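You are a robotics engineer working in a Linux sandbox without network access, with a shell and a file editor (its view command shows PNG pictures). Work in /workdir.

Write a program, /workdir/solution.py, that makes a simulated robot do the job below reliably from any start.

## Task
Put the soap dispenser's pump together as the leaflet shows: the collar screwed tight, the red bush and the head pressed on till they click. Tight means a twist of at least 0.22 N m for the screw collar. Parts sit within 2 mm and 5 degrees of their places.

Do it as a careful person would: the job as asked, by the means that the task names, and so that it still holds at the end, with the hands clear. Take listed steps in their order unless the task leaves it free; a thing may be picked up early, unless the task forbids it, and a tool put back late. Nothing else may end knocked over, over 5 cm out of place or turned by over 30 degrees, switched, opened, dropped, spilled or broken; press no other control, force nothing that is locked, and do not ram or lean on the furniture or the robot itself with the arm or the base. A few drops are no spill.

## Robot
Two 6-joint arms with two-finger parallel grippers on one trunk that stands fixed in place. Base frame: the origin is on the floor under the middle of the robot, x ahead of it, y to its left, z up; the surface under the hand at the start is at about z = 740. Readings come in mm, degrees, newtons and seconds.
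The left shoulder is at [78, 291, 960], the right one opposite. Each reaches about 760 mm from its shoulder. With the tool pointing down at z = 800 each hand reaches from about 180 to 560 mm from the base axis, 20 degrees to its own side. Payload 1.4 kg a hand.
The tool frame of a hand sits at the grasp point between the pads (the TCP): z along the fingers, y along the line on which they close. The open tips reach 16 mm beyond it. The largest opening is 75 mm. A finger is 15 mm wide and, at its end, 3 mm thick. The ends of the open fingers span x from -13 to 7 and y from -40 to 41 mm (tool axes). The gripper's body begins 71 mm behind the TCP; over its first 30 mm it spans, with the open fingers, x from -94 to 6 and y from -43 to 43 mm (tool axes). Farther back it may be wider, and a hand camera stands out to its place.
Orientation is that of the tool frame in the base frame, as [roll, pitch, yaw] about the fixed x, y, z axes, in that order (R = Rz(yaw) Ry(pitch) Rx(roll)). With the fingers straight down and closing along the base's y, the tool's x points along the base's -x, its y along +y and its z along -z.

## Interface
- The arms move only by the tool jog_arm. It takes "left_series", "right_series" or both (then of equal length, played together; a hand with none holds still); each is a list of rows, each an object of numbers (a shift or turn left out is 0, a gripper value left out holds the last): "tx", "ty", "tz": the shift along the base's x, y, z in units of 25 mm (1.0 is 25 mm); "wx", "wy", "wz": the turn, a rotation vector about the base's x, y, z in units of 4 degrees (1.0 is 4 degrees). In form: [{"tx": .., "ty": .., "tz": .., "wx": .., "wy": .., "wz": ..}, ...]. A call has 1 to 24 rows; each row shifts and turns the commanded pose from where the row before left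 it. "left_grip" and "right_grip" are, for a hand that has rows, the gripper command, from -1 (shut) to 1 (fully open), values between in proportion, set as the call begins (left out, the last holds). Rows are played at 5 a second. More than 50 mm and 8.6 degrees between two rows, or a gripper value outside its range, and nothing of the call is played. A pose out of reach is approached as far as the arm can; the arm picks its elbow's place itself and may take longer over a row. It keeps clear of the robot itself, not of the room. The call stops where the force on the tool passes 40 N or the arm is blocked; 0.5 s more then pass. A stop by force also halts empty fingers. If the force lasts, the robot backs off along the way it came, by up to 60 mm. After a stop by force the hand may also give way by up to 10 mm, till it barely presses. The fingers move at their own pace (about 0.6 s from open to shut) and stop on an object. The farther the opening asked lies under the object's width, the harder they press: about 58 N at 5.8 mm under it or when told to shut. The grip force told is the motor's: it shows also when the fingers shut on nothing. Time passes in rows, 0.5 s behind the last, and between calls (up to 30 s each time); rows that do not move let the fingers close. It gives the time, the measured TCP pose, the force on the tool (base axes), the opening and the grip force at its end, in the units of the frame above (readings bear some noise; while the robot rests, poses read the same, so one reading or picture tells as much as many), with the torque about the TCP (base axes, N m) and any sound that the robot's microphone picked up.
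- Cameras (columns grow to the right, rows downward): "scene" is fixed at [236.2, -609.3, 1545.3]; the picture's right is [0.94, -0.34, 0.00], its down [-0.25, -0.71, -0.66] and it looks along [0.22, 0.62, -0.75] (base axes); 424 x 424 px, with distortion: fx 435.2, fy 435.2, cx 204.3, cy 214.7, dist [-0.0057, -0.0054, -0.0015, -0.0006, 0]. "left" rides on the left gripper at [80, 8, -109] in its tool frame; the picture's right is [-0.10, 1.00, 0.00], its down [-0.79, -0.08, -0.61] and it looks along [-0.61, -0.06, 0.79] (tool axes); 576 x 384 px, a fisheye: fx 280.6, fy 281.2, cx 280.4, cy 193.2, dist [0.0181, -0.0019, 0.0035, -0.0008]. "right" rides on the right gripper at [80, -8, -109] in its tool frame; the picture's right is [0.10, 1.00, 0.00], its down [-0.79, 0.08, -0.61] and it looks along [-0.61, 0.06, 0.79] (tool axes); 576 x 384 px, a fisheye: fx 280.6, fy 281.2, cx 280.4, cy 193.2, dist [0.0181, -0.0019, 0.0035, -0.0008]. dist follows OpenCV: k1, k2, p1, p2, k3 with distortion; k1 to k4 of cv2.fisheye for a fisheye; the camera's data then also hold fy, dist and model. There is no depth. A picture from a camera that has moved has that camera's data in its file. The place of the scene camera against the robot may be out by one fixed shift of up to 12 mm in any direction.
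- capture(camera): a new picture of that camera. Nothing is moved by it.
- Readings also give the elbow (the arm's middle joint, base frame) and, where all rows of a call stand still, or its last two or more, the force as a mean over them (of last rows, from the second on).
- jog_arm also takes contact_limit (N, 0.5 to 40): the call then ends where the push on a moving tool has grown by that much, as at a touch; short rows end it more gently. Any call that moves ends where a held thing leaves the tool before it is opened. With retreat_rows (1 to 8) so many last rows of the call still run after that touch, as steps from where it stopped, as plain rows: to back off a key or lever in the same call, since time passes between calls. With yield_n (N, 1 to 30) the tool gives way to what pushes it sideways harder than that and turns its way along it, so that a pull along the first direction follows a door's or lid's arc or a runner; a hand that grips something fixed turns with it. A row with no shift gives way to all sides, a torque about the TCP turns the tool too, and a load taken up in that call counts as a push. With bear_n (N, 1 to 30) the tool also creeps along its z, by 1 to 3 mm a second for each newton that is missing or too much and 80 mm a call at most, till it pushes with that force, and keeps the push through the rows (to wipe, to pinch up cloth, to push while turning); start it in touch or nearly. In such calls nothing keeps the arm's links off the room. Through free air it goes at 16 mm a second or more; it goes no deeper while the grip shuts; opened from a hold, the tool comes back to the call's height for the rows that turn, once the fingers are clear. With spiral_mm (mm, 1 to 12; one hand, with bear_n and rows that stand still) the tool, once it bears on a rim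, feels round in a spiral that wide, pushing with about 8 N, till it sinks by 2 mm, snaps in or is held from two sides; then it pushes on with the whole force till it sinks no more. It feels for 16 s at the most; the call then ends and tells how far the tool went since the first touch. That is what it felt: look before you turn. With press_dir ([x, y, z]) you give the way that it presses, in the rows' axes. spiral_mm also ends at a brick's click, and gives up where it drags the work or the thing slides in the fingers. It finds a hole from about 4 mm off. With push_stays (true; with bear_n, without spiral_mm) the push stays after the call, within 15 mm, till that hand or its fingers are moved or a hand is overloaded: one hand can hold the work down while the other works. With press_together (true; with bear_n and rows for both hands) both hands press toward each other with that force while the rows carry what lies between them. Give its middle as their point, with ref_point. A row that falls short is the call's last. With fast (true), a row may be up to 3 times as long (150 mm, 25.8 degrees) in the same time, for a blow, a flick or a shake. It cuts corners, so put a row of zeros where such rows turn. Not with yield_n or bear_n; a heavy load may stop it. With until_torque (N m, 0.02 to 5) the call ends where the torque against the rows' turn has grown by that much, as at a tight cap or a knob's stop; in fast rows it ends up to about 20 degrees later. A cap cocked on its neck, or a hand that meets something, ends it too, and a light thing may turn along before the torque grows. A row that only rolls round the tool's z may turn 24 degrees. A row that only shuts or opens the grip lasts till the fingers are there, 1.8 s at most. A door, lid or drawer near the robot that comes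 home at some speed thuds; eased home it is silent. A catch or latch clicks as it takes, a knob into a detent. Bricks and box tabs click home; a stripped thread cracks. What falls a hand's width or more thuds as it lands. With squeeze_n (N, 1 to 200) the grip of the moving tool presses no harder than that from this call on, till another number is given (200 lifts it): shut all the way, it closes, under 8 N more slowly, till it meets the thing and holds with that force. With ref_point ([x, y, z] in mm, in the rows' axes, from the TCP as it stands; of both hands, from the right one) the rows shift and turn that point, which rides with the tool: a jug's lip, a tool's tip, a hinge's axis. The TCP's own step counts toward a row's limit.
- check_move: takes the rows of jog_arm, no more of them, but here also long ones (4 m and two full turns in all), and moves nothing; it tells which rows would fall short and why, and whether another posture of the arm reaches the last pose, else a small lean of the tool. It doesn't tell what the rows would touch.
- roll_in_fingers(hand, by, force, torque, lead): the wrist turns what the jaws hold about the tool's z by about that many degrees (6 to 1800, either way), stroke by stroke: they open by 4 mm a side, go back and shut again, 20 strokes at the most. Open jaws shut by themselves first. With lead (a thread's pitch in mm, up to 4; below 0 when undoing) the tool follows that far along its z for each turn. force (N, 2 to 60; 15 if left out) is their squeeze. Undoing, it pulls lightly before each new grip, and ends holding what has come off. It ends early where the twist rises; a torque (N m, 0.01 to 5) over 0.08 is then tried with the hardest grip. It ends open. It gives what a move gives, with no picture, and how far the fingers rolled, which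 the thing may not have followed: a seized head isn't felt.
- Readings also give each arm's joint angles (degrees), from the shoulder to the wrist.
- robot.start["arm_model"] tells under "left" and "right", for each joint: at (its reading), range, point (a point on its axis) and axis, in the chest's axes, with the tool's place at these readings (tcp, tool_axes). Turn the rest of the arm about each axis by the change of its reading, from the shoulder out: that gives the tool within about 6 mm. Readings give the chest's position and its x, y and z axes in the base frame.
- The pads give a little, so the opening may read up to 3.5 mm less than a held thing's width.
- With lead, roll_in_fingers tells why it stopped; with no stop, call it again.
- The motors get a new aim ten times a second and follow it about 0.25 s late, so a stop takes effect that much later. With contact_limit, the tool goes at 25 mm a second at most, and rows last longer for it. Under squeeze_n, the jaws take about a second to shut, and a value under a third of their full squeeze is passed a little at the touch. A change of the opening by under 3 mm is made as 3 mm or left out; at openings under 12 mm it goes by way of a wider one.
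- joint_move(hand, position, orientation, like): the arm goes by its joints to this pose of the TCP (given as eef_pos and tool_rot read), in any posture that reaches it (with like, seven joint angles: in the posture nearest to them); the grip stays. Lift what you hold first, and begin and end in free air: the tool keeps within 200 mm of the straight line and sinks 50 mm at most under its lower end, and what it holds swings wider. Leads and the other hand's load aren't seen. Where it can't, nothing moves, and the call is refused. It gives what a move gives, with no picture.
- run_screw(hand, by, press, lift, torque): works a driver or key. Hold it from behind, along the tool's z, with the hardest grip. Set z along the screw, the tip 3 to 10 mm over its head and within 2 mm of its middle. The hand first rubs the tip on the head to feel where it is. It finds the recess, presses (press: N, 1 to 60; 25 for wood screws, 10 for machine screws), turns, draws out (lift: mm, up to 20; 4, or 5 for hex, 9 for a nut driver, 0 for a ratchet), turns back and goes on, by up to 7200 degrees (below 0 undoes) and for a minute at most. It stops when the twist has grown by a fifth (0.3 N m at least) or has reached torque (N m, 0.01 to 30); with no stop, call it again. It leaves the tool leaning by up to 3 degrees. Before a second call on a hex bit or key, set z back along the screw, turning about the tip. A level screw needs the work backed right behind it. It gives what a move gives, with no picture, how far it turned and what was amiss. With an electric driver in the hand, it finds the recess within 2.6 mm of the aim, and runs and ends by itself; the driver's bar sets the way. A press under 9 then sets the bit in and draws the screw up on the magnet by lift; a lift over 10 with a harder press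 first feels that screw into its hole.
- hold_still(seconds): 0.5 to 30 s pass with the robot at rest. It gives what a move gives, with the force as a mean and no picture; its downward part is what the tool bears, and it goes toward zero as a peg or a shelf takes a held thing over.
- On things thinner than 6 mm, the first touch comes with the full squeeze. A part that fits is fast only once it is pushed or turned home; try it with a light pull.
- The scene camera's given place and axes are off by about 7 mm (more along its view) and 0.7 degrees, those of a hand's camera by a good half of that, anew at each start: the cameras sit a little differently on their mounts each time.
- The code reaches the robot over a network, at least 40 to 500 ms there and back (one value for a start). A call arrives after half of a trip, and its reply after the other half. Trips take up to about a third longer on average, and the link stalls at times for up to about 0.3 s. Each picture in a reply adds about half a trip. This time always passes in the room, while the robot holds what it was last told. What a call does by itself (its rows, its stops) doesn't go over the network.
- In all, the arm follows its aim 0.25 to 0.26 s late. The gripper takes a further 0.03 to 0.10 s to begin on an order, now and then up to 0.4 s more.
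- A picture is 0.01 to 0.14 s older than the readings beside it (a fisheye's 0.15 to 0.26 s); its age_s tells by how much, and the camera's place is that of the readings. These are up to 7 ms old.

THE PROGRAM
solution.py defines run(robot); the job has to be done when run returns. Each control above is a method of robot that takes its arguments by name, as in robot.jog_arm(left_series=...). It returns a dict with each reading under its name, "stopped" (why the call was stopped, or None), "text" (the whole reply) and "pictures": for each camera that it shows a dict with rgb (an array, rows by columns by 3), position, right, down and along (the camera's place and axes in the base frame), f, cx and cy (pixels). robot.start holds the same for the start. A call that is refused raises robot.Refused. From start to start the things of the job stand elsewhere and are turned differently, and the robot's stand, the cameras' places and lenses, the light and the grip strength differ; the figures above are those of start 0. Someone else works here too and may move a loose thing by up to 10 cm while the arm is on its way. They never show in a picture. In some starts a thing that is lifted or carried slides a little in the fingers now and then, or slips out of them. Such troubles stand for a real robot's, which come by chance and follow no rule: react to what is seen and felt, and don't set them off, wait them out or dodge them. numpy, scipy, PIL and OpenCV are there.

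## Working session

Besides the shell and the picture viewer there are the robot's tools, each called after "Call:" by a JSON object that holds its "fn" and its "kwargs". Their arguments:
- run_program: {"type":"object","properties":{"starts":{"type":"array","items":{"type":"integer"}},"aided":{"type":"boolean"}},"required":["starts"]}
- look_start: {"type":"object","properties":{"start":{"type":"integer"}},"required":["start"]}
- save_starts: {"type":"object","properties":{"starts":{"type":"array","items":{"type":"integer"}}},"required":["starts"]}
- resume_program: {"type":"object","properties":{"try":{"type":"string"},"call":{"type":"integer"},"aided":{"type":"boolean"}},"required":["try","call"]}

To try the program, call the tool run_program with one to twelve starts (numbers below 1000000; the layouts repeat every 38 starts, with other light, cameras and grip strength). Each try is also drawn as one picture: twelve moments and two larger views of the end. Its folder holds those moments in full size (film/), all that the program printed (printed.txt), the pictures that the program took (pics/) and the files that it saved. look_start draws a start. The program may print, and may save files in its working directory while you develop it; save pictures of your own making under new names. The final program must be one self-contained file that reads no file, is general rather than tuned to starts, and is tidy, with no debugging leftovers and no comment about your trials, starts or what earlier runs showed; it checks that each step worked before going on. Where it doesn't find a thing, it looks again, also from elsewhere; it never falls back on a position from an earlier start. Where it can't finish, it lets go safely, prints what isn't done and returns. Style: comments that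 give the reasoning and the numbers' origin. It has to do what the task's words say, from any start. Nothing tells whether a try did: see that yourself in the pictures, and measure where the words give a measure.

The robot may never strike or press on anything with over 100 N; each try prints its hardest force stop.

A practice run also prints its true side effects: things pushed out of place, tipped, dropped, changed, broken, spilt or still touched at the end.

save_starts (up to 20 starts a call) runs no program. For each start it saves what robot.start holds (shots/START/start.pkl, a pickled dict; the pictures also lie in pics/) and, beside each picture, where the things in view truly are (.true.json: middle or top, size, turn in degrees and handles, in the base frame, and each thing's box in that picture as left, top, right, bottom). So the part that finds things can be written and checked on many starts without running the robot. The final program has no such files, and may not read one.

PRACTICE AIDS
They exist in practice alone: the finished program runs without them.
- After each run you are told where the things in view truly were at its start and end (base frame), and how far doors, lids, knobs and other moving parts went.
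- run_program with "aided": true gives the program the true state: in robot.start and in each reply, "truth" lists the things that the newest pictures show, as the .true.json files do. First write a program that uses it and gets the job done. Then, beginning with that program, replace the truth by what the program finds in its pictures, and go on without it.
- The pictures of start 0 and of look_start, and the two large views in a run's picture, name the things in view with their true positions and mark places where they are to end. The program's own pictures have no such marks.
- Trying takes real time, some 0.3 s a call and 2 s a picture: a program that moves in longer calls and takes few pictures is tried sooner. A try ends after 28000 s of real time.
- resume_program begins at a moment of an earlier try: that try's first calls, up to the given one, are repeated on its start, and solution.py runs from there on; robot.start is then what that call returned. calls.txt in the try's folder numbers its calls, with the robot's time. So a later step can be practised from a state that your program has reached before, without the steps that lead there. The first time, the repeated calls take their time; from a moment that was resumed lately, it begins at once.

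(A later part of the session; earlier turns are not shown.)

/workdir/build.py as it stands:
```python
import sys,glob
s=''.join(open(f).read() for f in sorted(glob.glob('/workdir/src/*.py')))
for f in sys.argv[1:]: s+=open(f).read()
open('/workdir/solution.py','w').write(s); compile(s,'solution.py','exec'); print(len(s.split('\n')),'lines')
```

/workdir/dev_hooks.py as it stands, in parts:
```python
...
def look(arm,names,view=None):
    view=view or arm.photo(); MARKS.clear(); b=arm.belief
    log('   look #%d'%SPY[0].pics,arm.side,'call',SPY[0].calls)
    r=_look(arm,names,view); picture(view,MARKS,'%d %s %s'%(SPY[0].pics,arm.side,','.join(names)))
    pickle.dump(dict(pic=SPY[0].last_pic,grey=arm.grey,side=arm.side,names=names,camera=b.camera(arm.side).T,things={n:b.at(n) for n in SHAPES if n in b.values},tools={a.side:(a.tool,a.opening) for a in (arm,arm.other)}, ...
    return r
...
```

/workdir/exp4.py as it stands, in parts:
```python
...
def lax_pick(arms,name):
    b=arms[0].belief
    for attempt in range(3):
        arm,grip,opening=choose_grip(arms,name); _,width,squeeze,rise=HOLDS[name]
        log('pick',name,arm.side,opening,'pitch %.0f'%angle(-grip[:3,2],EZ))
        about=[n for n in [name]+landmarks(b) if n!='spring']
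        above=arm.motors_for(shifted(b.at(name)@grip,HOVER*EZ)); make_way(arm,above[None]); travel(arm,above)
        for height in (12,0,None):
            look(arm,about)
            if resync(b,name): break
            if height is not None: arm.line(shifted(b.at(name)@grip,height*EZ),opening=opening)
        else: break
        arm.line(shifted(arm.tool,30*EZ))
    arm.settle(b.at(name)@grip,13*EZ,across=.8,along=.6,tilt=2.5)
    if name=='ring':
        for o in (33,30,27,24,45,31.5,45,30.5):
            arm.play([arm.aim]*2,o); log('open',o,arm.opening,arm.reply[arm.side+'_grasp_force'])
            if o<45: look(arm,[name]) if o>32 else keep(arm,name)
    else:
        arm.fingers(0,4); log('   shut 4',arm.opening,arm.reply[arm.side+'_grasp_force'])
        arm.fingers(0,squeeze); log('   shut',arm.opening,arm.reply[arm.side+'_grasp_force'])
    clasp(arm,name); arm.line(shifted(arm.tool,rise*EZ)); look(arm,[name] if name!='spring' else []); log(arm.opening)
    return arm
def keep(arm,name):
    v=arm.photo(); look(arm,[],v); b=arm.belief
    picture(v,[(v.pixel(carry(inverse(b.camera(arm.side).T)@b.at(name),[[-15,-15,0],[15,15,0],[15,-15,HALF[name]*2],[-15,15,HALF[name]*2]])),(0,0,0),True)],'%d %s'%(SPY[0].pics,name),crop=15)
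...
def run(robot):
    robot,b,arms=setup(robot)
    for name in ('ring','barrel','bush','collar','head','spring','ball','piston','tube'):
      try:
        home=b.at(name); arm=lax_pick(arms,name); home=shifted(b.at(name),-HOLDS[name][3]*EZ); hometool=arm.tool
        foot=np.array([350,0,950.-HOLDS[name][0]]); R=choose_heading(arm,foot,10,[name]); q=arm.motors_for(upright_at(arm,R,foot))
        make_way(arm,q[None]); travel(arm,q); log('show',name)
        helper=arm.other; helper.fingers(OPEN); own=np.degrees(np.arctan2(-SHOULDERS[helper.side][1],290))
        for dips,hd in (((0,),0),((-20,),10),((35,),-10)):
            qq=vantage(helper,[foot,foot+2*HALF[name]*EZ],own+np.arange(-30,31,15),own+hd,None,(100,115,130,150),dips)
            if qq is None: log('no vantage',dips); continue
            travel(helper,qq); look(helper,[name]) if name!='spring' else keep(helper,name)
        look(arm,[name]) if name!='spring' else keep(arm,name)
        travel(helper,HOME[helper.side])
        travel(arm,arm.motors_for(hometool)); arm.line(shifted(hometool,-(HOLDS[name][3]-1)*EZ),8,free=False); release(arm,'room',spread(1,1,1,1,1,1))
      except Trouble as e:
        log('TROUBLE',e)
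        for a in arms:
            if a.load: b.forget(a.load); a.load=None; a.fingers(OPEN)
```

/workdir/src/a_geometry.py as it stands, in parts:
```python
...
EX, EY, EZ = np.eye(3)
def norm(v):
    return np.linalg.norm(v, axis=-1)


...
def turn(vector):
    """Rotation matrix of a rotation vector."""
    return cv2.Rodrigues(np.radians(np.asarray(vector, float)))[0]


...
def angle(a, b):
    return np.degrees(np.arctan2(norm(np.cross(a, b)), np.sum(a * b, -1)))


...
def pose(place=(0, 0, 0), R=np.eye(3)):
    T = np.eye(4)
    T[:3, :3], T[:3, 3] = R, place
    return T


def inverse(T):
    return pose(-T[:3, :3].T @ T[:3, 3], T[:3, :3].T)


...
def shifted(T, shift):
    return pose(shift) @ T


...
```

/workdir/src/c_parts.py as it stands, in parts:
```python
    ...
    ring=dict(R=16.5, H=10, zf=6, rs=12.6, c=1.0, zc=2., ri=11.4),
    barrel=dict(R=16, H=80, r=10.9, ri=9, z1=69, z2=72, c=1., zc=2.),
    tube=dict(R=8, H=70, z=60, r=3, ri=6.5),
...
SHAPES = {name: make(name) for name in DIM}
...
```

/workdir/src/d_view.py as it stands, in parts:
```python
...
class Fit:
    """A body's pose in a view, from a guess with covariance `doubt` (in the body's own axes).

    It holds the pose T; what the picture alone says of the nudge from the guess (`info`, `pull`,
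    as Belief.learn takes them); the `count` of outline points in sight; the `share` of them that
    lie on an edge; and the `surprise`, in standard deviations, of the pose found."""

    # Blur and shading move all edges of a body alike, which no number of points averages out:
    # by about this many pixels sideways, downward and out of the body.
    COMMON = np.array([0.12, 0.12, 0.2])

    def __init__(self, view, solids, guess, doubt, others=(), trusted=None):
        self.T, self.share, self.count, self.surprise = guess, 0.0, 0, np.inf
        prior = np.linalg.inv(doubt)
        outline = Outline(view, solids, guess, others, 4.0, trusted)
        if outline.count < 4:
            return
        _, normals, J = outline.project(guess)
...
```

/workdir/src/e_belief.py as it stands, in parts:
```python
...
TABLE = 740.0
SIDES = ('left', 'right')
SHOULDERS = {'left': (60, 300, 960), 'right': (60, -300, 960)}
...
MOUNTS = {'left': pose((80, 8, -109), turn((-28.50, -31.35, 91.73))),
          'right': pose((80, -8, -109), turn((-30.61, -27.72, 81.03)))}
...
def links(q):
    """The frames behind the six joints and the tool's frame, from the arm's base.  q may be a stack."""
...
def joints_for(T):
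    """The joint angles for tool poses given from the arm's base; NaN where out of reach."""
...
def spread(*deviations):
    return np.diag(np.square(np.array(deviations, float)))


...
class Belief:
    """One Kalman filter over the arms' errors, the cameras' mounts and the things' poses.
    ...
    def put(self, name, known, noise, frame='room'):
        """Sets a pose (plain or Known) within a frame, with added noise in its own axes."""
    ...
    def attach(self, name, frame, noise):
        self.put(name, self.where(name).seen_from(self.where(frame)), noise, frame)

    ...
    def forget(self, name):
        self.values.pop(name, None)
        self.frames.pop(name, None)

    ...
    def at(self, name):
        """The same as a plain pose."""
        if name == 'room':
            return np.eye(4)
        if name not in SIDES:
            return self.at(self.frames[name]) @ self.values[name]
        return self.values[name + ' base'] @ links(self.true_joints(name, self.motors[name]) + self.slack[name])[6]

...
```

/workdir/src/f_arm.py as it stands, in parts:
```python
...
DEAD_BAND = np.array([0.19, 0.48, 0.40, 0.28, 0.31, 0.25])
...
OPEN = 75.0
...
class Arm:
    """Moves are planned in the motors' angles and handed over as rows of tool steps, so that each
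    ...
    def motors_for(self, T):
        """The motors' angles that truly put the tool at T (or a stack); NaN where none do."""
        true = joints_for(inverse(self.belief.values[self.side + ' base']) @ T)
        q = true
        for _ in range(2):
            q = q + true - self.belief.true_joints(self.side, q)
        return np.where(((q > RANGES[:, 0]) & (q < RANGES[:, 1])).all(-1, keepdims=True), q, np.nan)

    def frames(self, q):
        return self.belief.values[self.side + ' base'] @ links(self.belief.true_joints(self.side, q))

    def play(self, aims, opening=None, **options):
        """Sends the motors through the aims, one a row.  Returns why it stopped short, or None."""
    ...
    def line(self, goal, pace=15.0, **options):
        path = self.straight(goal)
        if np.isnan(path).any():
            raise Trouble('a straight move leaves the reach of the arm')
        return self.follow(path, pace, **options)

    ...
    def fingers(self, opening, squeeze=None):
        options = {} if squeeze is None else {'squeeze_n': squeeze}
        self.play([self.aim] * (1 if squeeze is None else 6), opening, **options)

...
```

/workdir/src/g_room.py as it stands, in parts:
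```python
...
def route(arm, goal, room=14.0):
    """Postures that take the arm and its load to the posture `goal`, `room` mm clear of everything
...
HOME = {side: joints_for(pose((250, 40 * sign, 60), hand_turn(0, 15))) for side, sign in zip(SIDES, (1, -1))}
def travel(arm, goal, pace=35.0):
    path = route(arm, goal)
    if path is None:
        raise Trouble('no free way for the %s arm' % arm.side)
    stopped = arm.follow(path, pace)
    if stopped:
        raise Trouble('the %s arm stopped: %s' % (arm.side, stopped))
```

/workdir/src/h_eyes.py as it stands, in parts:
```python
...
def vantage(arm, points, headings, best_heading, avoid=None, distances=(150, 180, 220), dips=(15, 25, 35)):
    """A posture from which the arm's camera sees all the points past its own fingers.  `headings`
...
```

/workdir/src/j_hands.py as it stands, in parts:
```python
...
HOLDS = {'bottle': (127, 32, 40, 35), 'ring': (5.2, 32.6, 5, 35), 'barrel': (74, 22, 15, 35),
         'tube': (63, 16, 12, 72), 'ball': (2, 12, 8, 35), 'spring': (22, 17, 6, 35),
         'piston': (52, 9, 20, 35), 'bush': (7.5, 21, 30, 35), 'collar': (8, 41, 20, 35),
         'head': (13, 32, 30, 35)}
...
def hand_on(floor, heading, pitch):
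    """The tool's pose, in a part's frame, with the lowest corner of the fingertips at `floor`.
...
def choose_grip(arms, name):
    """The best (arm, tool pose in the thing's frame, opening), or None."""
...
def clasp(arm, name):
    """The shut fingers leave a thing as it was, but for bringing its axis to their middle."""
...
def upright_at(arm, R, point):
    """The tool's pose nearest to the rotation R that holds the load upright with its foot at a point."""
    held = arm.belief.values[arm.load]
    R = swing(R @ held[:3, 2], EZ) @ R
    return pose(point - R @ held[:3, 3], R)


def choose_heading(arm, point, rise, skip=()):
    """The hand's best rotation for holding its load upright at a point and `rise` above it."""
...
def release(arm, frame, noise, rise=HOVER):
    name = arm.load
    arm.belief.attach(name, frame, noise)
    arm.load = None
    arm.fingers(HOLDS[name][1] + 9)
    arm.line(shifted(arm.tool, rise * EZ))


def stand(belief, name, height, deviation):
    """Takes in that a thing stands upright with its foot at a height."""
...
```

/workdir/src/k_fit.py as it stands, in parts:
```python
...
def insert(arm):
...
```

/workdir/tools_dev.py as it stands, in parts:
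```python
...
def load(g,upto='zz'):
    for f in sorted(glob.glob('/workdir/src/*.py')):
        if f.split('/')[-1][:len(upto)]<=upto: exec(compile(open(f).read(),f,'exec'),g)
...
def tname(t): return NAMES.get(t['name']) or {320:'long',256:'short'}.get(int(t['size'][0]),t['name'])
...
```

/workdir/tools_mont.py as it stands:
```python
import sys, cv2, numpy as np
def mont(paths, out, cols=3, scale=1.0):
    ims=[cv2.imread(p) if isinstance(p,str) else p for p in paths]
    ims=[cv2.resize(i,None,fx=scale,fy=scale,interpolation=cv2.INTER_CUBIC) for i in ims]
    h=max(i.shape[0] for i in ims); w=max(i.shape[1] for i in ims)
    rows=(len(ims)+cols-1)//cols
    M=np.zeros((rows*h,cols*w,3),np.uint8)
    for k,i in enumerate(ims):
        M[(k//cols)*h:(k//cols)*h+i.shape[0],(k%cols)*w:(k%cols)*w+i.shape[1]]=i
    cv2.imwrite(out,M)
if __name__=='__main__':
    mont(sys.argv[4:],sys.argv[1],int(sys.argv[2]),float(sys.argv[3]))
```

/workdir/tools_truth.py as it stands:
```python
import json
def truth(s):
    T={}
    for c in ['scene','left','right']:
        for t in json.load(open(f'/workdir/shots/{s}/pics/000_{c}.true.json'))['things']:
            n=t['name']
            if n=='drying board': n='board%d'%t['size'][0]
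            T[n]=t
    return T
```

```bash
cd /workdir; for s in 4 8; do echo == $s; sed -n '/^pick ring/,$p' runs/015_start$s/log.txt | grep -v "share 0.00\|fit long\|fit short\|fit bottle" | awk '/look #/{printf "%s%s ", $2, substr($3,1,1); next} {print}' | sed 's/  */ /g' | cut -c1-150; done
```

```text
== 4
pick ring right 46.6 pitch 20
#7r fit ring 191 share 0.80 surprise 2.6 [ 2.16 0.02 -1.1 -0.03 -0.02 0.05]
#8r fit ring 214 share 0.80 surprise 1.1 [-0.1 -0.77 -0.03 -0.08 -0.07 -0.07]
#9r fit ring 221 share 0.79 surprise 0.9 [ 0.08 -0.23 0.13 -0.06 -0.06 -0.01]
open 33 32.9 0.0
#10r fit ring 224 share 0.78 surprise 0.8 [-0.26 0.15 0.11 0.03 -0.01 0.01]
open 30 30.0 0.4
#11r open 27 26.5 1.7
#12r open 24 23.5 1.5
#13r open 45 44.3 0.2
open 31.5 31.6 0.8
#14r open 45 44.6 0.1
open 30.5 30.5 0.2
#15r #16r fit ring 199 share 0.26 surprise 1.1 [ 0.38 -0.27 0.3 -0.31 0.02 -0.01]
30.5
show ring
no vantage (0,)
no vantage (-20,)
no vantage (35,)
#17r fit ring 201 share 0.07 surprise 1.8 [ 0.11 0.19 0.04 -0.89 0.35 0. ]
pick barrel left 36 pitch 20
#18l fit barrel 272 share 0.77 surprise 4.8 [-1.42 -2.45 3.02 -1.03 1.03 0.06]
#19l fit barrel 302 share 0.80 surprise 4.6 [-1.71 -1.37 0.27 -0.42 0.66 -0.05]
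#20l fit barrel 314 share 0.77 surprise 2.8 [ 0.12 -0.78 -0.2 -0.38 0.17 0.03]
 shut 4 20.8 4.0
 shut 20.2 13.4
#21l fit barrel 289 share 0.78 surprise 1.4 [-1.38 -0.71 0.24 -0.37 0.64 0.04]
20.2
show barrel
no vantage (0,)
TROUBLE no free way for the right arm
pick bush left 35 pitch 20
#22l fit bush 100 share 0.78 surprise 2.7 [1.31 1.41 0.35 0.15 0.21 0.12]
#23l fit bush 115 share 0.79 surprise 1.7 [ 0.25 -0.42 0.43 -0.05 0.19 0.02]
#24l fit bush 111 share 0.76 surprise 1.9 [-0.07 0.35 0.07 -0.05 0.27 -0.01]
 shut 4 20.8 3.4
 shut 20.0 30.9
#25l fit bush 122 share 0.72 surprise 1.7 [-0.77 -0.07 0.24 0.08 1.67 0.09]
20.0
show bush
no vantage (0,)
no vantage (-20,)
no vantage (35,)
#26l fit bush 122 share 0.71 surprise 0.7 [-0.01 -0.03 0.05 0.19 0.17 0.01]
pick collar right 55 pitch 20
#27r fit collar 260 share 0.77 surprise 4.8 [ 1.6 -0.42 1.86 -0.18 -0.13 -0.1 ]
#28r fit collar 275 share 0.76 surprise 2.7 [ 0.27 -0.93 -0.1 -0.2 -0.03 0.02]
#29r fit collar 270 share 0.76 surprise 2.1 [ 0.09 -0.52 0.21 0.05 0.06 0.01]
 shut 4 40.2 5.6
 shut 40.0 15.6
#30r fit collar 269 share 0.72 surprise 2.4 [ 0.79 -0.58 0.07 0.19 -0.37 -0.02]
40.0
show collar
no vantage (0,)
no vantage (-20,)
no vantage (35,)
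#31r fit collar 269 share 0.64 surprise 0.7 [ 0.1 -0.11 0.07 -0.05 -0.05 -0.01]
pick head left 46 pitch 10
#32l fit head 168 share 0.72 surprise 1.9 [-0.97 0.41 -0.75 -0.01 -0.06 0.03]
#33l fit head 194 share 0.73 surprise 3.2 [ 0.82 -0.83 0.36 0.06 -0.01 -0.2 ]
#34l fit head 204 share 0.73 surprise 1.3 [-0.18 0.12 -0.19 0.03 0.12 -0.17]
 shut 4 30.8 6.2
 shut 30.2 28.6
#35l fit head 181 share 0.74 surprise 1.2 [0.37 0.23 0.08 0.49 0.35 1.44]
30.2
show head
no vantage (0,)
no vantage (-20,)
no vantage (35,)
#36l fit head 180 share 0.70 surprise 0.6 [ 0.01 0.02 -0.02 0.17 0.01 0.09]
pick spring right 31 pitch 20
#37r #38r #39r shut 4 15.9 5.8
 shut 15.9 5.8
#40r 15.9
show spring
no vantage (0,)
no vantage (-20,)
no vantage (35,)
#41r pick ball left 26 pitch 10
#42l fit ball 29 share 0.84 surprise 0.8 [ 0.28 0.63 -0.38 0.06 -0.05 -0.01]
#43l fit ball 32 share 0.83 surprise 0.7 [ 0.22 -0.11 -0.13 0. -0.02 0.02]
#44l fit ball 37 share 0.82 surprise 0.7 [ 0.19 -0.01 -0.15 0. -0.02 0.01]
 shut 4 10.5 19.6
 shut 10.5 19.3
#45l fit ball 28 share 0.85 surprise 0.4 [ 0.08 0.11 -0.17 0.05 -0.07 0. ]
10.5
show ball
no vantage (0,)
no vantage (-20,)
no vantage (35,)
#46l fit ball 27 share 0.85 surprise 0.2 [-0.04 -0.01 -0.05 0.07 -0.07 0.01]
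pick piston right 23 pitch 20
#47r fit piston 155 share 0.62 surprise 2.0 [ 1.43 1.02 0.33 -1.03 0.32 -0.03]
#48r fit piston 172 share 0.69 surprise 1.6 [ 0.24 0.66 -0.05 0.07 -0.11 0.01]
#49r fit piston 182 share 0.67 surprise 0.8 [ 0.05 -0.01 -0.25 -0.16 0.05 -0. ]
 shut 4 8.9 6.3
 shut 8.4 18.9
#50r fit piston 193 share 0.57 surprise 0.7 [ 0.1 0.57 -0.18 0.42 -0.17 -0. ]
8.4
show piston
no vantage (0,)
no vantage (-20,)
no vantage (35,)
#51r fit piston 190 share 0.57 surprise 0.7 [ 0.04 0.07 -0.19 -0.14 0.08 0. ]
pick tube right 30 pitch 20
#52r fit tube 102 share 0.76 surprise 1.8 [0.41 1.43 0.74 0.74 0.76 0.02]
#53r fit tube 106 share 0.67 surprise 2.0 [-0.09 -0.86 -0.09 -0.44 0.53 -0.06]
#54r fit tube 109 share 0.68 surprise 0.7 [-0.16 -0.34 0.08 -0.2 0.1 -0.01]
 shut 4 15.7 6.7
 shut 15.4 13.7
#55r fit tube 165 share 0.69 surprise 1.9 [ 1.92 1.47 -0.13 0.71 -1.43 0.05]
15.4
show tube
no vantage (0,)
#56l fit tube 169 share 0.79 surprise 2.3 [-0.86 -2.17 -1.34 -0.37 0.19 -0.18]
no vantage (35,)
#57r fit tube 168 share 0.68 surprise 1.1 [ 0.06 0.31 -0.17 0.04 0.08 0.01]
TROUBLE no free way for the left arm
time 246.91836047172546 calls 211 cpu 50.259758836
== 8
pick ring right 46.6 pitch 10
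#7r fit ring 195 share 0.82 surprise 2.6 [-1.49 -1.81 -2.21 -0.18 -0.28 0.13]
#8r fit ring 215 share 0.80 surprise 1.8 [ 0.06 -0.24 -0.56 0.05 -0.11 0.02]
#9r fit ring 226 share 0.80 surprise 1.4 [-0.04 0.15 -0.26 0.13 0.16 -0. ]
open 33 33.0 0.1
#10r fit ring 232 share 0.79 surprise 0.9 [-0.23 -0.13 -0.05 -0.04 0.18 0.02]
open 30 30.2 0.7
#11r open 27 25.2 0.4
#12r open 24 22.7 1.1
#13r open 45 44.5 0.2
open 31.5 31.9 0.7
#14r open 45 44.8 0.0
open 30.5 30.8 0.6
#15r #16r fit ring 213 share 0.24 surprise 2.0 [ 0.43 0.02 0.1 -0.59 -2.8 -0.08]
30.8
show ring
no vantage (0,)
no vantage (-20,)
no vantage (35,)
#17r fit ring 209 share 0.11 surprise 1.7 [-0.14 0.33 0.17 0.67 1.57 0.05]
pick barrel left 36 pitch 10
#18l fit barrel 276 share 0.80 surprise 2.8 [-1.13 -2. -0.77 -0.11 0.33 0.12]
#19l fit barrel 307 share 0.77 surprise 2.5 [-0.31 -0.96 -0.24 -0.25 0.31 0.07]
#20l fit barrel 329 share 0.78 surprise 2.1 [-0.5 -0.21 -0.2 -0.14 0.29 -0.01]
 shut 4 30.0 5.9
 shut 29.7 12.9
#21l fit barrel 316 share 0.75 surprise 2.4 [-1.12 0.78 0.27 0.74 -0.02 0. ]
29.7
show barrel
no vantage (0,)
no vantage (-20,)
no vantage (35,)
#22l fit barrel 315 share 0.77 surprise 0.7 [-0.09 -0.03 -0.07 -0.08 -0.09 -0. ]
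pick bush left 35 pitch 20
#23l fit bush 127 share 0.15 surprise 2.3 [-1.71 -1.56 0.83 -0.06 0.13 0.15]
MOVED bush
pick bush left 35 pitch 10
#24l fit bush 80 share 0.67 surprise 3.7 [-0.35 2.49 1.02 -0.1 0.35 -0.13]
#25l fit bush 76 share 0.65 surprise 2.7 [ 0.3 0.42 0.76 -0.1 0.33 -0.03]
#26l fit bush 72 share 0.69 surprise 2.0 [ 0.17 0.39 0.28 -0.1 0.24 -0.02]
 shut 4 20.4 6.2
 shut 19.9 27.3
#27l fit bush 135 share 0.72 surprise 2.5 [-0.54 -0.06 0.6 -1.46 2.03 -0.08]
19.9
show bush
no vantage (0,)
no vantage (-20,)
no vantage (35,)
#28l fit bush 135 share 0.74 surprise 1.0 [ 0.08 0.14 0.21 0.3 -0.11 0. ]
pick collar left 55 pitch 10
#29l fit collar 287 share 0.75 surprise 11.4 [-3.27 -3.66 2.01 0.14 -0.55 -0.16]
#30l fit collar 303 share 0.53 surprise 3.7 [-0.27 -0. -0.84 -0.45 0.57 0.01]
#31l fit collar 314 share 0.62 surprise 5.7 [-0.45 -0.49 -0.19 -0.85 1.01 -0. ]
 shut 4 39.8 4.9
 shut 39.5 17.3
#32l fit collar 326 share 0.73 surprise 9.2 [-3.54 -3. 1.6 0.16 -0.12 -0.02]
39.5
show collar
no vantage (0,)
no vantage (-20,)
no vantage (35,)
#33l fit collar 326 share 0.75 surprise 8.8 [-3.39 -2.81 1.35 0.43 -0.14 -0.01]
pick head left 46 pitch 10
#34l fit head 202 share 0.81 surprise 1.5 [-0.92 -0.72 0.26 0.01 0.07 0.37]
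#35l fit head 232 share 0.79 surprise 3.3 [-0.54 -1.18 -0.21 -0.03 0.01 0.39]
#36l fit head 245 share 0.78 surprise 1.6 [-0.06 -0.31 -0.31 0.1 -0.1 0.03]
 shut 4 31.1 3.9
 shut 30.5 26.6
#37l fit head 239 share 0.78 surprise 1.4 [0.13 0. 0.43 0.06 0.49 0.68]
30.5
show head
no vantage (0,)
no vantage (-20,)
no vantage (35,)
#38l fit head 237 share 0.73 surprise 1.0 [-0.02 0.06 -0.03 -0.13 -0.14 -0.12]
pick spring right 31 pitch 20
#39r #40r #41r shut 4 15.7 5.2
 shut 15.7 6.4
#42r 15.7
show spring
no vantage (0,)
no vantage (-20,)
no vantage (35,)
#43r pick ball left 26 pitch 10
#44l fit ball 32 share 0.86 surprise 1.0 [-0.81 0.64 -0.37 0.08 0.07 -0.01]
#45l fit ball 37 share 0.85 surprise 1.0 [ 0.14 0.31 -0.21 0.03 0. 0.02]
#46l fit ball 39 share 0.84 surprise 0.9 [-0.11 -0.31 0.07 -0.02 0. -0.02]
 shut 4 11.2 4.6
 shut 11.2 4.7
#47l fit ball 28 share 0.84 surprise 1.9 [ 0.22 -0.64 0.38 0. -0.09 -0.01]
10.6
show ball
no vantage (0,)
no vantage (-20,)
no vantage (35,)
#48l fit ball 29 share 0.84 surprise 0.2 [ 0.04 -0.07 -0.06 -0.02 0.01 -0. ]
pick piston right 23 pitch 20
#49r fit piston 160 share 0.68 surprise 0.8 [ 0.65 -0.53 -0.18 0.02 -0. -0.05]
#50r fit piston 177 share 0.71 surprise 1.5 [ 0.47 0.41 -0.11 0.06 -0.25 -0.04]
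#51r fit piston 185 share 0.69 surprise 2.9 [-0.84 -0.56 -0.39 -0.28 0.07 0.07]
 shut 4 9.0 6.1
 shut 8.4 18.0
#52r fit piston 192 share 0.68 surprise 1.5 [-0.17 0.28 0.15 -0.02 -0.25 0. ]
8.4
show piston
no vantage (0,)
TROUBLE no free way for the left arm
pick tube right 30 pitch 10
#53r fit tube 106 share 0.75 surprise 1.2 [ 0.19 -0.3 -0.06 0.97 0.59 -0.02]
#54r fit tube 117 share 0.76 surprise 1.9 [ 0.66 0.1 0.17 0.55 -0.08 -0.03]
#55r fit tube 124 share 0.74 surprise 2.0 [-0.73 0.16 0.29 0.2 0.06 0.04]
 shut 4 16.0 4.0
 shut 15.4 11.7
#56r fit tube 169 share 0.75 surprise 1.8 [ 0.4 0.74 0.27 -0. -0.44 0. ]
15.4
show tube
no vantage (0,)
TROUBLE no free way for the left arm
time 233.13317584991455 calls 214 cpu 54.208793568
```

```bash
cd /workdir; python3 - <<'E'
from tools_mont import mont
mont(['runs/015_start%d/ov/%03d.jpg'%(s,k) for s in (4,8) for k in range(10,17)],'tmp/m.png',7,.55)
E
```

```text
(no output)
```

View /workdir/tmp/m.png

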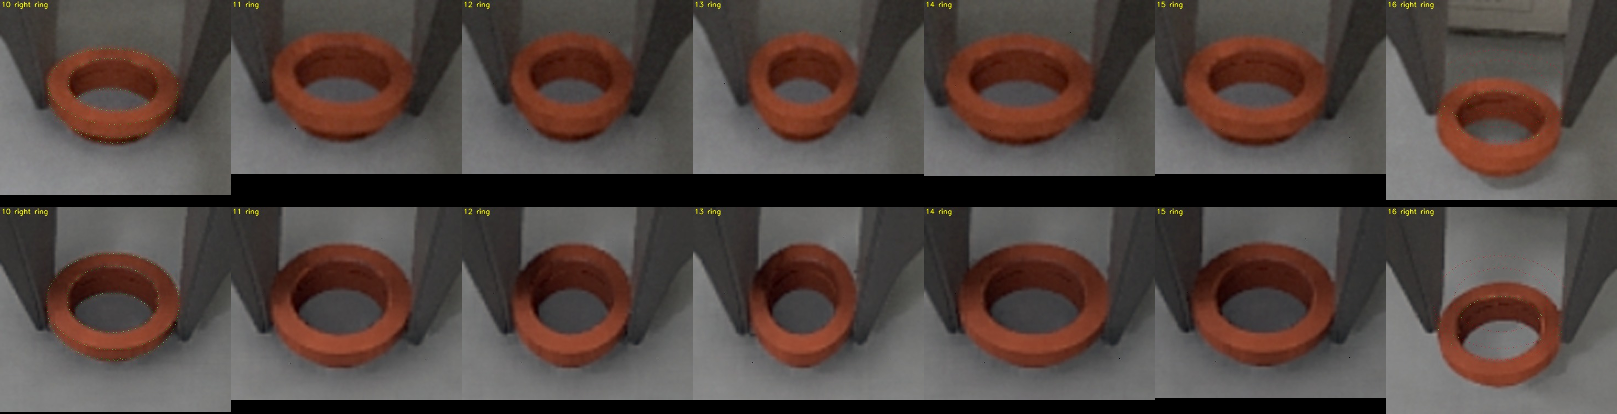

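```bash
cd /workdir; cat > tools_fake.py <<'E'
"kinematic stand-in, exec after load()"
from tools_truth import truth
from scipy.spatial.transform import Rotation as Rot
import time
class Fake:
    def __init__(s):
        s.q={k:HOME[k].copy() for k in SIDES}; s.T={k:links(s.q[k])[6] for k in SIDES}; s.w={k:75. for k in SIDES}; s.start=s.read(); s.calls=0; s.rows=0; s.stop=0
    def read(s):
        r={'stopped':None,'text':''}
        for k in SIDES:
            q=s.q[k]; m=1 if k=='right' else -1; F=links(q)
            r[k+'_joint angles']=[m*q[0],q[1],0,q[2],q[3],90+m*q[4],m*q[5]]; r[k+'_eef_pos']=F[6,:3,3]+SHOULDERS[k]; r[k+'_elbow']=F[2,:3,3]+SHOULDERS[k]
            r[k+'_tool_rot']=Rot.from_matrix(F[6,:3,:3]).as_euler('xyz',True); r[k+'_grip_width']=s.w[k]; r[k+'_wrist_force']=[0,0,0]; r[k+'_grasp_force']=0
        return r
    def jog_arm(s,**o):
        s.calls+=1
        for k in SIDES:
            for row in o.get(k+'_series',[]):
                s.rows+=1; T=s.T[k]; s.T[k]=pose(T[:3,3]+25*np.array([row['tx'],row['ty'],row['tz']]),turn(4*np.array([row['wx'],row['wy'],row['wz']]))@T[:3,:3])
                q=joints_for(s.T[k])
                if not np.isnan(q).any(): s.q[k]=np.clip(s.q[k],q-DEAD_BAND,q+DEAD_BAND)
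            if k+'_grip' in o: s.w[k]=max((o[k+'_grip']+1)*37.5,s.stop if o[k+'_grip']<=-.99 else 0)
        return s.read()
def fake_world(layout):
    robot=Fake(); b=Belief(SHAPES); arms=[Arm(k,robot,b) for k in SIDES]; arms[0].other,arms[1].other=arms[1],arms[0]
    for t in truth(layout).values():
        n=tname(t)
        if n in SHAPES and t['tilt']<3:
            T=pose([*t['centre'][:2],t['foot_top_z'][0]],turn(t['yaw']*EZ))
            if n=='head': T=T@pose([0,13,0],turn(-90*EZ))
            if n=='leaflet': T=T@pose([0,-96,0],turn(90*EZ))
            b.put(n,T,spread(.5,.5,.1,.1,.1,.5))
    return robot,b,arms
E
cat > tmp/v1.py <<'E'
import sys; sys.path.insert(0,'/workdir')
from tools_dev import *; load(globals()); exec(open('/workdir/tools_fake.py').read())
log=lambda *a:None
for x in (300,340,380,420):
  for y in (0,-60):
    robot,b,arms=fake_world(21); b.put('bottle',pose((x,y,740)),spread(*[.1]*6))
    for arm in arms:
      for name,z in(('ring',142),('bush',203)):
        b.put(name,inverse(hand_on(HOLDS[name][0],0,20)),spread(*[.1]*6),arm.side); arm.load=name; arm.opening=HOLDS[name][1]
        try: R=choose_heading(arm,np.array([x,y,740+137.]),z-137+20,[name,'bottle'])
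        except Trouble as e: print(x,y,arm.side,name,e); continue
        P=arm.motors_for(np.array([upright_at(arm,R,np.array([x,y,740.+h])) for h in (z+20,z,137)]))
        h=arm.other; own=np.degrees(np.arctan2(y-SHOULDERS[h.side][1],x-60)); t=time.time()
        q=vantage(h,np.array([(x,y,740.+k) for k in (z-25,z,z+20)]),own+np.arange(-30,31,15),own,P)
        if q is None: print(x,y,arm.side,name,'none'); continue
        C=h.frames(q)[6]@MOUNTS[h.side]; s=np.array([x,y,740+z])-C[:3,3]; W=arm.frames(P[1])[6]@MOUNTS[arm.side]
        arm.belief.motors[arm.side]=HOME[arm.side]
        print(x,y,arm.side,name,P[1].round(0),'|',q.round(0),'dist %.0f dip %.0f off %.0f stereo %.0f'%(norm(s),90-angle(s,-EZ),angle(s,C[:3,2]),angle(s,np.array([x,y,740+z])-W[:3,3])),'route',route(h,q) is not None,'%.1fs'%(time.time()-t))
        arm.load=None; b.forget(name); arm.opening=75
E
OMP_NUM_THREADS=1 python3 tmp/v1.py
```

```text
300 0 left ring [-51.  17. 102.  41.   1.   3.] | [ 58. -30. 150.  10. -27. -21.] dist 220 dip 15 off 46 stereo 95 route True 1.1s
300 0 left bush [-51.  15.  90.  55.   1.   3.] | [ 58. -33. 137.  26. -27. -21.] dist 220 dip 15 off 46 stereo 94 route True 1.2s
300 0 right ring [ 51.  17. 102.  41.  -1.  -3.] | [-58. -30. 150.  10.  27.  21.] dist 220 dip 15 off 46 stereo 95 route True 1.0s
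300 0 right bush [51. 15. 90. 55. -1. -3.] | [-58. -33. 137.  26.  27.  21.] dist 220 dip 15 off 46 stereo 94 route True 1.4s
300 -60 left ring [-56.  28.  87.  45.  -1.  -2.] | [ 81. -30. 152.  -5.  24.  12.] dist 220 dip 15 off 51 stereo 68 route True 1.8s
300 -60 left bush none
300 -60 right ring [ 45.   8. 113.  38.   1.   3.] | [-66.  -3. 123.  29.  17.  25.] dist 219 dip 25 off 41 stereo 83 route True 0.6s
300 -60 right bush [ 45.   5. 102.  53.   1.   3.] | [-60. -20. 131.  16.  17.  12.] dist 220 dip 15 off 33 stereo 90 route True 0.9s
340 0 left ring [-47.  23.  94.  43.   0.   1.] | [ 53. -23. 146.   7. -27. -21.] dist 220 dip 15 off 46 stereo 87 route True 0.9s
340 0 left bush [-47.  21.  82.  57.   0.   1.] | [ 53. -26. 133.  22. -27. -21.] dist 220 dip 15 off 46 stereo 87 route True 0.9s
340 0 right ring [47. 23. 94. 43. -0. -1.] | [-53. -23. 146.   7.  27.  21.] dist 220 dip 15 off 46 stereo 87 route True 0.9s
340 0 right bush [47. 21. 82. 57. -0. -1.] | [-53. -26. 133.  22.  27.  21.] dist 220 dip 15 off 46 stereo 87 route True 1.7s
340 -60 left ring [-52.  33.  79.  48.   1.   2.] | [ 62. -28. 150.   3.  -3.  -2.] dist 220 dip 15 off 46 stereo 76 route True 1.7s
340 -60 left bush [-52.  33.  65.  62.   1.   2.] | [ 30. -31. 132.  47. -48. -51.] dist 220 dip 15 off 46 stereo 97 route True 1.2s
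340 -60 right ring [ 41.  14. 106.  40.  -1.  -1.] | [-57. -11. 138.   3.  28.  22.] dist 220 dip 15 off 46 stereo 87 route True 0.8s
340 -60 right bush [41. 12. 94. 54. -1. -1.] | [-57. -15. 126.  19.  28.  22.] dist 220 dip 15 off 46 stereo 86 route True 0.9s
380 0 left ring [-43.  29.  85.  46.  -0.  -1.] | [ 48. -15. 141.   4. -28. -22.] dist 220 dip 15 off 46 stereo 80 route True 0.9s
380 0 left bush [-43.  28.  72.  60.  -0.  -1.] | [ 48. -19. 129.  20. -28. -22.] dist 220 dip 15 off 46 stereo 80 route True 0.9s
380 0 right ring [43. 29. 85. 46.  0.  1.] | [-48. -15. 141.   4.  28.  22.] dist 220 dip 15 off 46 stereo 80 route True 0.9s
380 0 right bush [43. 28. 72. 60.  0.  1.] | [-48. -19. 129.  20.  28.  22.] dist 220 dip 15 off 46 stereo 80 route True 0.9s
380 -60 left ring [-48.  39.  69.  52.  -0.  -0.] | [ 43. -26. 147.   8. -27. -21.] dist 220 dip 15 off 46 stereo 80 route True 0.9s
380 -60 left bush [-48.  40.  53.  67.  -0.  -0.] | [ 43. -29. 135.  24. -27. -21.] dist 220 dip 15 off 46 stereo 80 route True 0.9s
380 -60 right ring [37. 21. 97. 42.  0.  1.] | [-53.  -5. 133.   3.  28.  22.] dist 220 dip 15 off 46 stereo 79 route True 0.9s
380 -60 right bush [37. 19. 85. 56.  0.  1.] | [-53.  -9. 122.  18.  28.  22.] dist 220 dip 15 off 46 stereo 79 route True 0.9s
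420 0 left ring [-40.  36.  74.  50.   1.   2.] | [ 44.  -8. 135.   3. -28. -22.] dist 220 dip 15 off 46 stereo 77 route True 0.9s
420 0 left bush [-40.  36.  59.  64.   1.   2.] | [ 41. -18. 130.   8. -34. -19.] dist 220 dip 15 off 51 stereo 77 route True 0.9s
420 0 right ring [40. 36. 74. 50. -1. -2.] | [-44.  -8. 135.   3.  28.  22.] dist 220 dip 15 off 46 stereo 77 route True 0.8s
420 0 right bush [40. 36. 59. 64. -1. -2.] | [-41. -18. 130.   8.  34.  19.] dist 220 dip 15 off 51 stereo 77 route True 1.2s
420 -60 left ring [-45.  47.  55.  57.  -1.  -3.] | [ 39. -17. 142.   5. -28. -22.] dist 220 dip 15 off 46 stereo 73 route True 0.9s
420 -60 left bush the left arm cannot bring the bush there
420 -60 right ring [34. 28. 87. 45. -1. -2.] | [-43.   3. 116.  12. -30. -24.] dist 219 dip 25 off 45 stereo 71 route True 0.8s
420 -60 right bush [34. 26. 74. 59. -1. -2.] | [-43.   1. 104.  26. -30. -24.] dist 219 dip 25 off 45 stereo 71 route True 0.7s
```

```bash
cd /workdir; python3 - <<'E'
s=open('src/c_parts.py').read()
s=s.replace("barrel=dict(R=16, H=80, r=10.9, ri=9,","barrel=dict(R=15.7, H=80, r=10.7, ri=8.9,")
open('src/c_parts.py','w').write(s)
s=open('src/d_view.py').read()
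s=s.replace("COMMON = np.array([0.12, 0.12, 0.2])","COMMON = np.array([0.15, 0.15, 0.5])")
open('src/d_view.py','w').write(s)
s=open('exp4.py').read()
s=s.replace("""        for o in (33,30,27,24,45,31.5,45,30.5):
            arm.play([arm.aim]*2,o); log('open',o,arm.opening,arm.reply[arm.side+'_grasp_force'])
            if o<45: look(arm,[name]) if o>32 else keep(arm,name)
""","""        arm.fingers(0,3); log('   shut 3',arm.opening,arm.reply[arm.side+'_grasp_force']); keep(arm,name); T=arm.tool
        clasp(arm,name); arm.line(shifted(T,20*EZ)); keep(arm,name); arm.robot.hold_still(seconds=20); keep(arm,name)
        arm.line(T,5); release(arm,'room',spread(1,1,1,1,1,1)); stand(b,name,TABLE,.1); look(arm,[name]); look(arm,[name])
        arm,grip,opening=choose_grip([arm],name); grip=grip@pose((0,12.9,0)); grip=shifted(grip,-1.5*EZ)
        arm.line(shifted(b.at(name)@grip,12*EZ),opening=15); look(arm,[name]); arm.line(b.at(name)@grip); keep(arm,name)
        for f in (4,10): arm.fingers(0,f); log('   wall',f,arm.opening,arm.reply[arm.side+'_grasp_force']); keep(arm,name)
        b.attach(name,arm.side,spread(1,1,1,3,3,3)); arm.load=name; arm.line(shifted(arm.tool,rise*EZ)); look(arm,[name]); return arm
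""")
s=s.replace("for dips,hd in (((0,),0),((-20,),10),((35,),-10)):","for dips,hd in (((0,5,10),0),((30,),-10)):").replace("(100,115,130,150)","(150,170,190,220)").replace("helper.fingers(OPEN)","helper.fingers(10)")
s=s.replace("foot=np.array([350,0,950.-HOLDS[name][0]])","foot=np.array([380,0,940.-HOLDS[name][0]])").replace("-SHOULDERS[helper.side][1],290","-SHOULDERS[helper.side][1],320")
s=s.replace("travel(helper,qq); look","\n            if route(helper,qq) is None: log('no route',qq); continue\n            travel(helper,qq); look")
open('exp4.py','w').write(s)
E
python3 build.py dev_hooks.py dev_setup.py exp4.py
```

```text
1476 lines
```

Call:
{"fn": "run_program", "kwargs": {"starts": [4,16], "aided": true}}

```text
start 4: the program ran to its end; ended at 361 s after 184 calls; force stops 0; side effects: none; picture: runs/016_start4/film.png
truly, at the start (base frame, mm): soap dispenser middle [516.0, -29.0, 811.0], turned 96.0 degrees; seal ring middle [569.0, -213.0, 745.0], turned 28.0 degrees; pump barrel middle [554.0, 174.0, 780.0], turned 119.0 degrees; dip tube middle [448.0, -413.0, 789.0], turned -83.0 degrees; valve ball middle [354.0, 80.0, 746.0], turned 103.0 degrees; pump spring middle [379.0, -86.0, 758.0], turned -132.0 degrees; pump piston middle [441.0, -350.0, 785.0], turned -83.0 degrees; guide bush middle [436.0, 31.0, 747.0], turned 68.0 degrees; screw collar middle [559.0, -126.0, 751.0], turned -116.0 degrees; pump head middle [478.0, 106.0, 765.0], turned 52.0 degrees; drying board middle [434.0, -286.0, 777.0], turned -83.0 degrees; drying board middle [436.0, 173.0, 771.0], turned -88.0 degrees
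truly, at the end (base frame, mm): soap dispenser middle [516.0, -29.0, 811.0], turned 96.0 degrees; seal ring middle [571.0, -216.0, 745.0], turned 35.0 degrees; pump barrel middle [605.0, 185.0, 753.0], turned 79.0 degrees; dip tube middle [448.0, -413.0, 789.0], turned -83.0 degrees; valve ball middle [255.0, 184.0, 746.0], turned 84.0 degrees; pump spring middle [370.0, 72.0, 748.0], turned 176.0 degrees; pump piston middle [441.0, -350.0, 785.0], turned -83.0 degrees; guide bush middle [431.0, 32.0, 747.0], turned 69.0 degrees; screw collar middle [561.0, -126.0, 751.0], turned -115.0 degrees; pump head middle [395.0, -24.0, 753.0], turned 29.0 degrees; drying board middle [436.0, 173.0, 771.0], turned -88.0 degrees; drying board middle [434.0, -286.0, 777.0], turned -83.0 degrees; leaflet middle [734.0, -112.0, 873.0], turned -85.0 degrees
FAILED ^
  File "solution.py", line 1427, in lax_pick
    arm,grip,opening=choose_grip(arms,name); _,width,squeeze,rise=HOLDS[name]
    ^^^^^^^^^^^^^^^^
TypeError: cannot unpack non-iterable NoneType object

start 16: the program ran to its end; ended at 463 s after 244 calls; force stops 0; side effects: none; picture: runs/016_start16/film.png
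truly, at the start (base frame, mm): soap dispenser middle [532.0, 15.0, 811.0], turned -86.0 degrees; seal ring middle [415.0, -35.0, 745.0], turned -110.0 degrees; pump barrel middle [460.0, 367.0, 780.0], turned 98.0 degrees; dip tube middle [460.0, -398.0, 789.0], turned -90.0 degrees; valve ball middle [367.0, 272.0, 746.0], turned 18.0 degrees; pump spring middle [534.0, -378.0, 758.0], turned -132.0 degrees; pump piston middle [461.0, -334.0, 785.0], turned -90.0 degrees; guide bush middle [366.0, -207.0, 747.0], turned -112.0 degrees; screw collar middle [498.0, -209.0, 763.0], turned 11.0 degrees; pump head middle [378.0, 24.0, 753.0], turned -91.0 degrees; drying board middle [455.0, 200.0, 771.0], turned -90.0 degrees; drying board middle [461.0, -270.0, 777.0], turned -90.0 degrees
truly, at the end (base frame, mm): soap dispenser middle [532.0, 15.0, 811.0], turned -86.0 degrees; seal ring middle [317.0, -78.0, 745.0], turned -35.0 degrees; pump barrel middle [460.0, 365.0, 780.0], turned 87.0 degrees; dip tube middle [461.0, -397.0, 789.0], turned -102.0 degrees; valve ball middle [358.0, 275.0, 746.0], turned 19.0 degrees; pump spring middle [376.0, -1.0, 758.0], turned -76.0 degrees; pump piston middle [460.0, -333.0, 785.0], turned -89.0 degrees; guide bush middle [377.0, 78.0, 747.0], turned 78.0 degrees; screw collar middle [291.0, -142.0, 751.0], turned 54.0 degrees; pump head middle [377.0, 25.0, 753.0], turned -94.0 degrees; drying board middle [460.0, -269.0, 777.0], turned -90.0 degrees; drying board middle [455.0, 200.0, 771.0], turned -90.0 degrees
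```

```bash
cd /workdir; cat > lg.sh <<'E'
#!/bin/bash
# lg.sh run start frompattern
sed -n "/$3/,\$p" /workdir/runs/$1*_start$2/log.txt | grep -v "share 0.00\|fit long\|fit short" | sed 's/\[ */[/; s/  */ /g' | awk '/look #/{printf "\n%s%s", $2, substr($3,1,1); next} /^ fit/{printf " %s %s %s s%s;", $2,$3,$5,$7; next} {printf "\n%s", $0}' | cut -c1-200; echo
E
chmod +x lg.sh; ./lg.sh 016 4 "^pick ring" | grep -v "^#" ; ./lg.sh 016 16 "^pick ring" | grep -v "^#"; python3 - <<'E'
import sys; sys.path.insert(0,'/workdir')
from tools_mont import mont
mont(['/workdir/runs/016_start%d/ov/%03d.jpg'%(s,k) for s in (4,16) for k in range(9,23)],'/workdir/tmp/m.png',7,.52)
E
```

```text
pick ring right 46.6 pitch 20
 shut 3 20.0 2.7
 ! 28 hold_still None | 
 wall 4 6.5 2.8
 wall 10 5.4 11.4
show ring
no vantage (30,)
pick barrel left 36 pitch 20
 shut 4 0.0 0.1
 shut 0.0 0.0
0.0
show barrel
pick bush left 35 pitch 20
 shut 4 20.5 7.2
 shut 19.7 30.3
19.7
show bush
pick collar right 55 pitch 20
 shut 4 40.0 6.9
 shut 39.7 15.5
39.7
show collar
pick head left 46 pitch 10
 shut 4 30.8 6.2
 shut 30.2 31.0
30.2
show head
TROUBLE the right arm stopped: fell short
pick spring right 31 pitch 10
 shut 4 15.9 3.4
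 shut 15.9 5.7
15.9
TROUBLE the right arm stopped: fell short
pick ball left 26 pitch 10
MOVED ball
Traceback (most recent call last):
 File "solution.py", line 1417, in run
 try: f(robot)
 ~^^^^^^^
 File "solution.py", line 1459, in run
 home=b.at(name); arm=lax_pick(arms,name); home=shifted(b.at(name),-HOLDS[name][3]*EZ); hometool=arm.tool
 ~~~~~~~~^^^^^^^^^^^
 File "solution.py", line 1427, in lax_pick
 arm,grip,opening=choose_grip(arms,name); _,width,squeeze,rise=HOLDS[name]
 ^^^^^^^^^^^^^^^^
TypeError: cannot unpack non-iterable NoneType object

time 210.52967834472656 calls 184 cpu 30.843204459


pick ring right 46.6 pitch 10
 shut 3 17.5 4.7
 ! 28 hold_still None | 
 wall 4 6.1 5.5
 wall 10 5.3 14.1
show ring
TROUBLE the left arm stopped: fell short
pick barrel left 36 pitch 10
 shut 4 20.9 7.9
 shut 20.5 15.9
20.5
show barrel
pick bush right 35 pitch 10
 shut 4 20.9 7.8
 shut 20.1 25.9
20.1
show bush
TROUBLE the left arm stopped: fell short
pick collar right 55 pitch 10
 shut 4 40.7 6.5
 shut 40.3 16.3
40.3
show collar
TROUBLE the left arm stopped: fell short
pick head left 46 pitch 10
 shut 4 31.2 5.9
 shut 30.8 26.1
30.8
show head
pick spring right 31 pitch 10
 shut 4 16.0 7.7
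 shut 16.0 7.4
16.0
show spring
TROUBLE the left arm stopped: fell short
pick ball left 26 pitch 10
 shut 4 10.6 18.9
 shut 10.6 19.9
10.6
show ball
pick piston right 23 pitch 10
 shut 4 8.4 31.8
 shut 8.4 31.7
8.4
show piston
pick tube right 30 pitch 10
 shut 4 15.6 2.8
 shut 15.6 10.2
15.6
show tube
time 280.4905207157135 calls 244 cpu 37.47738666
```

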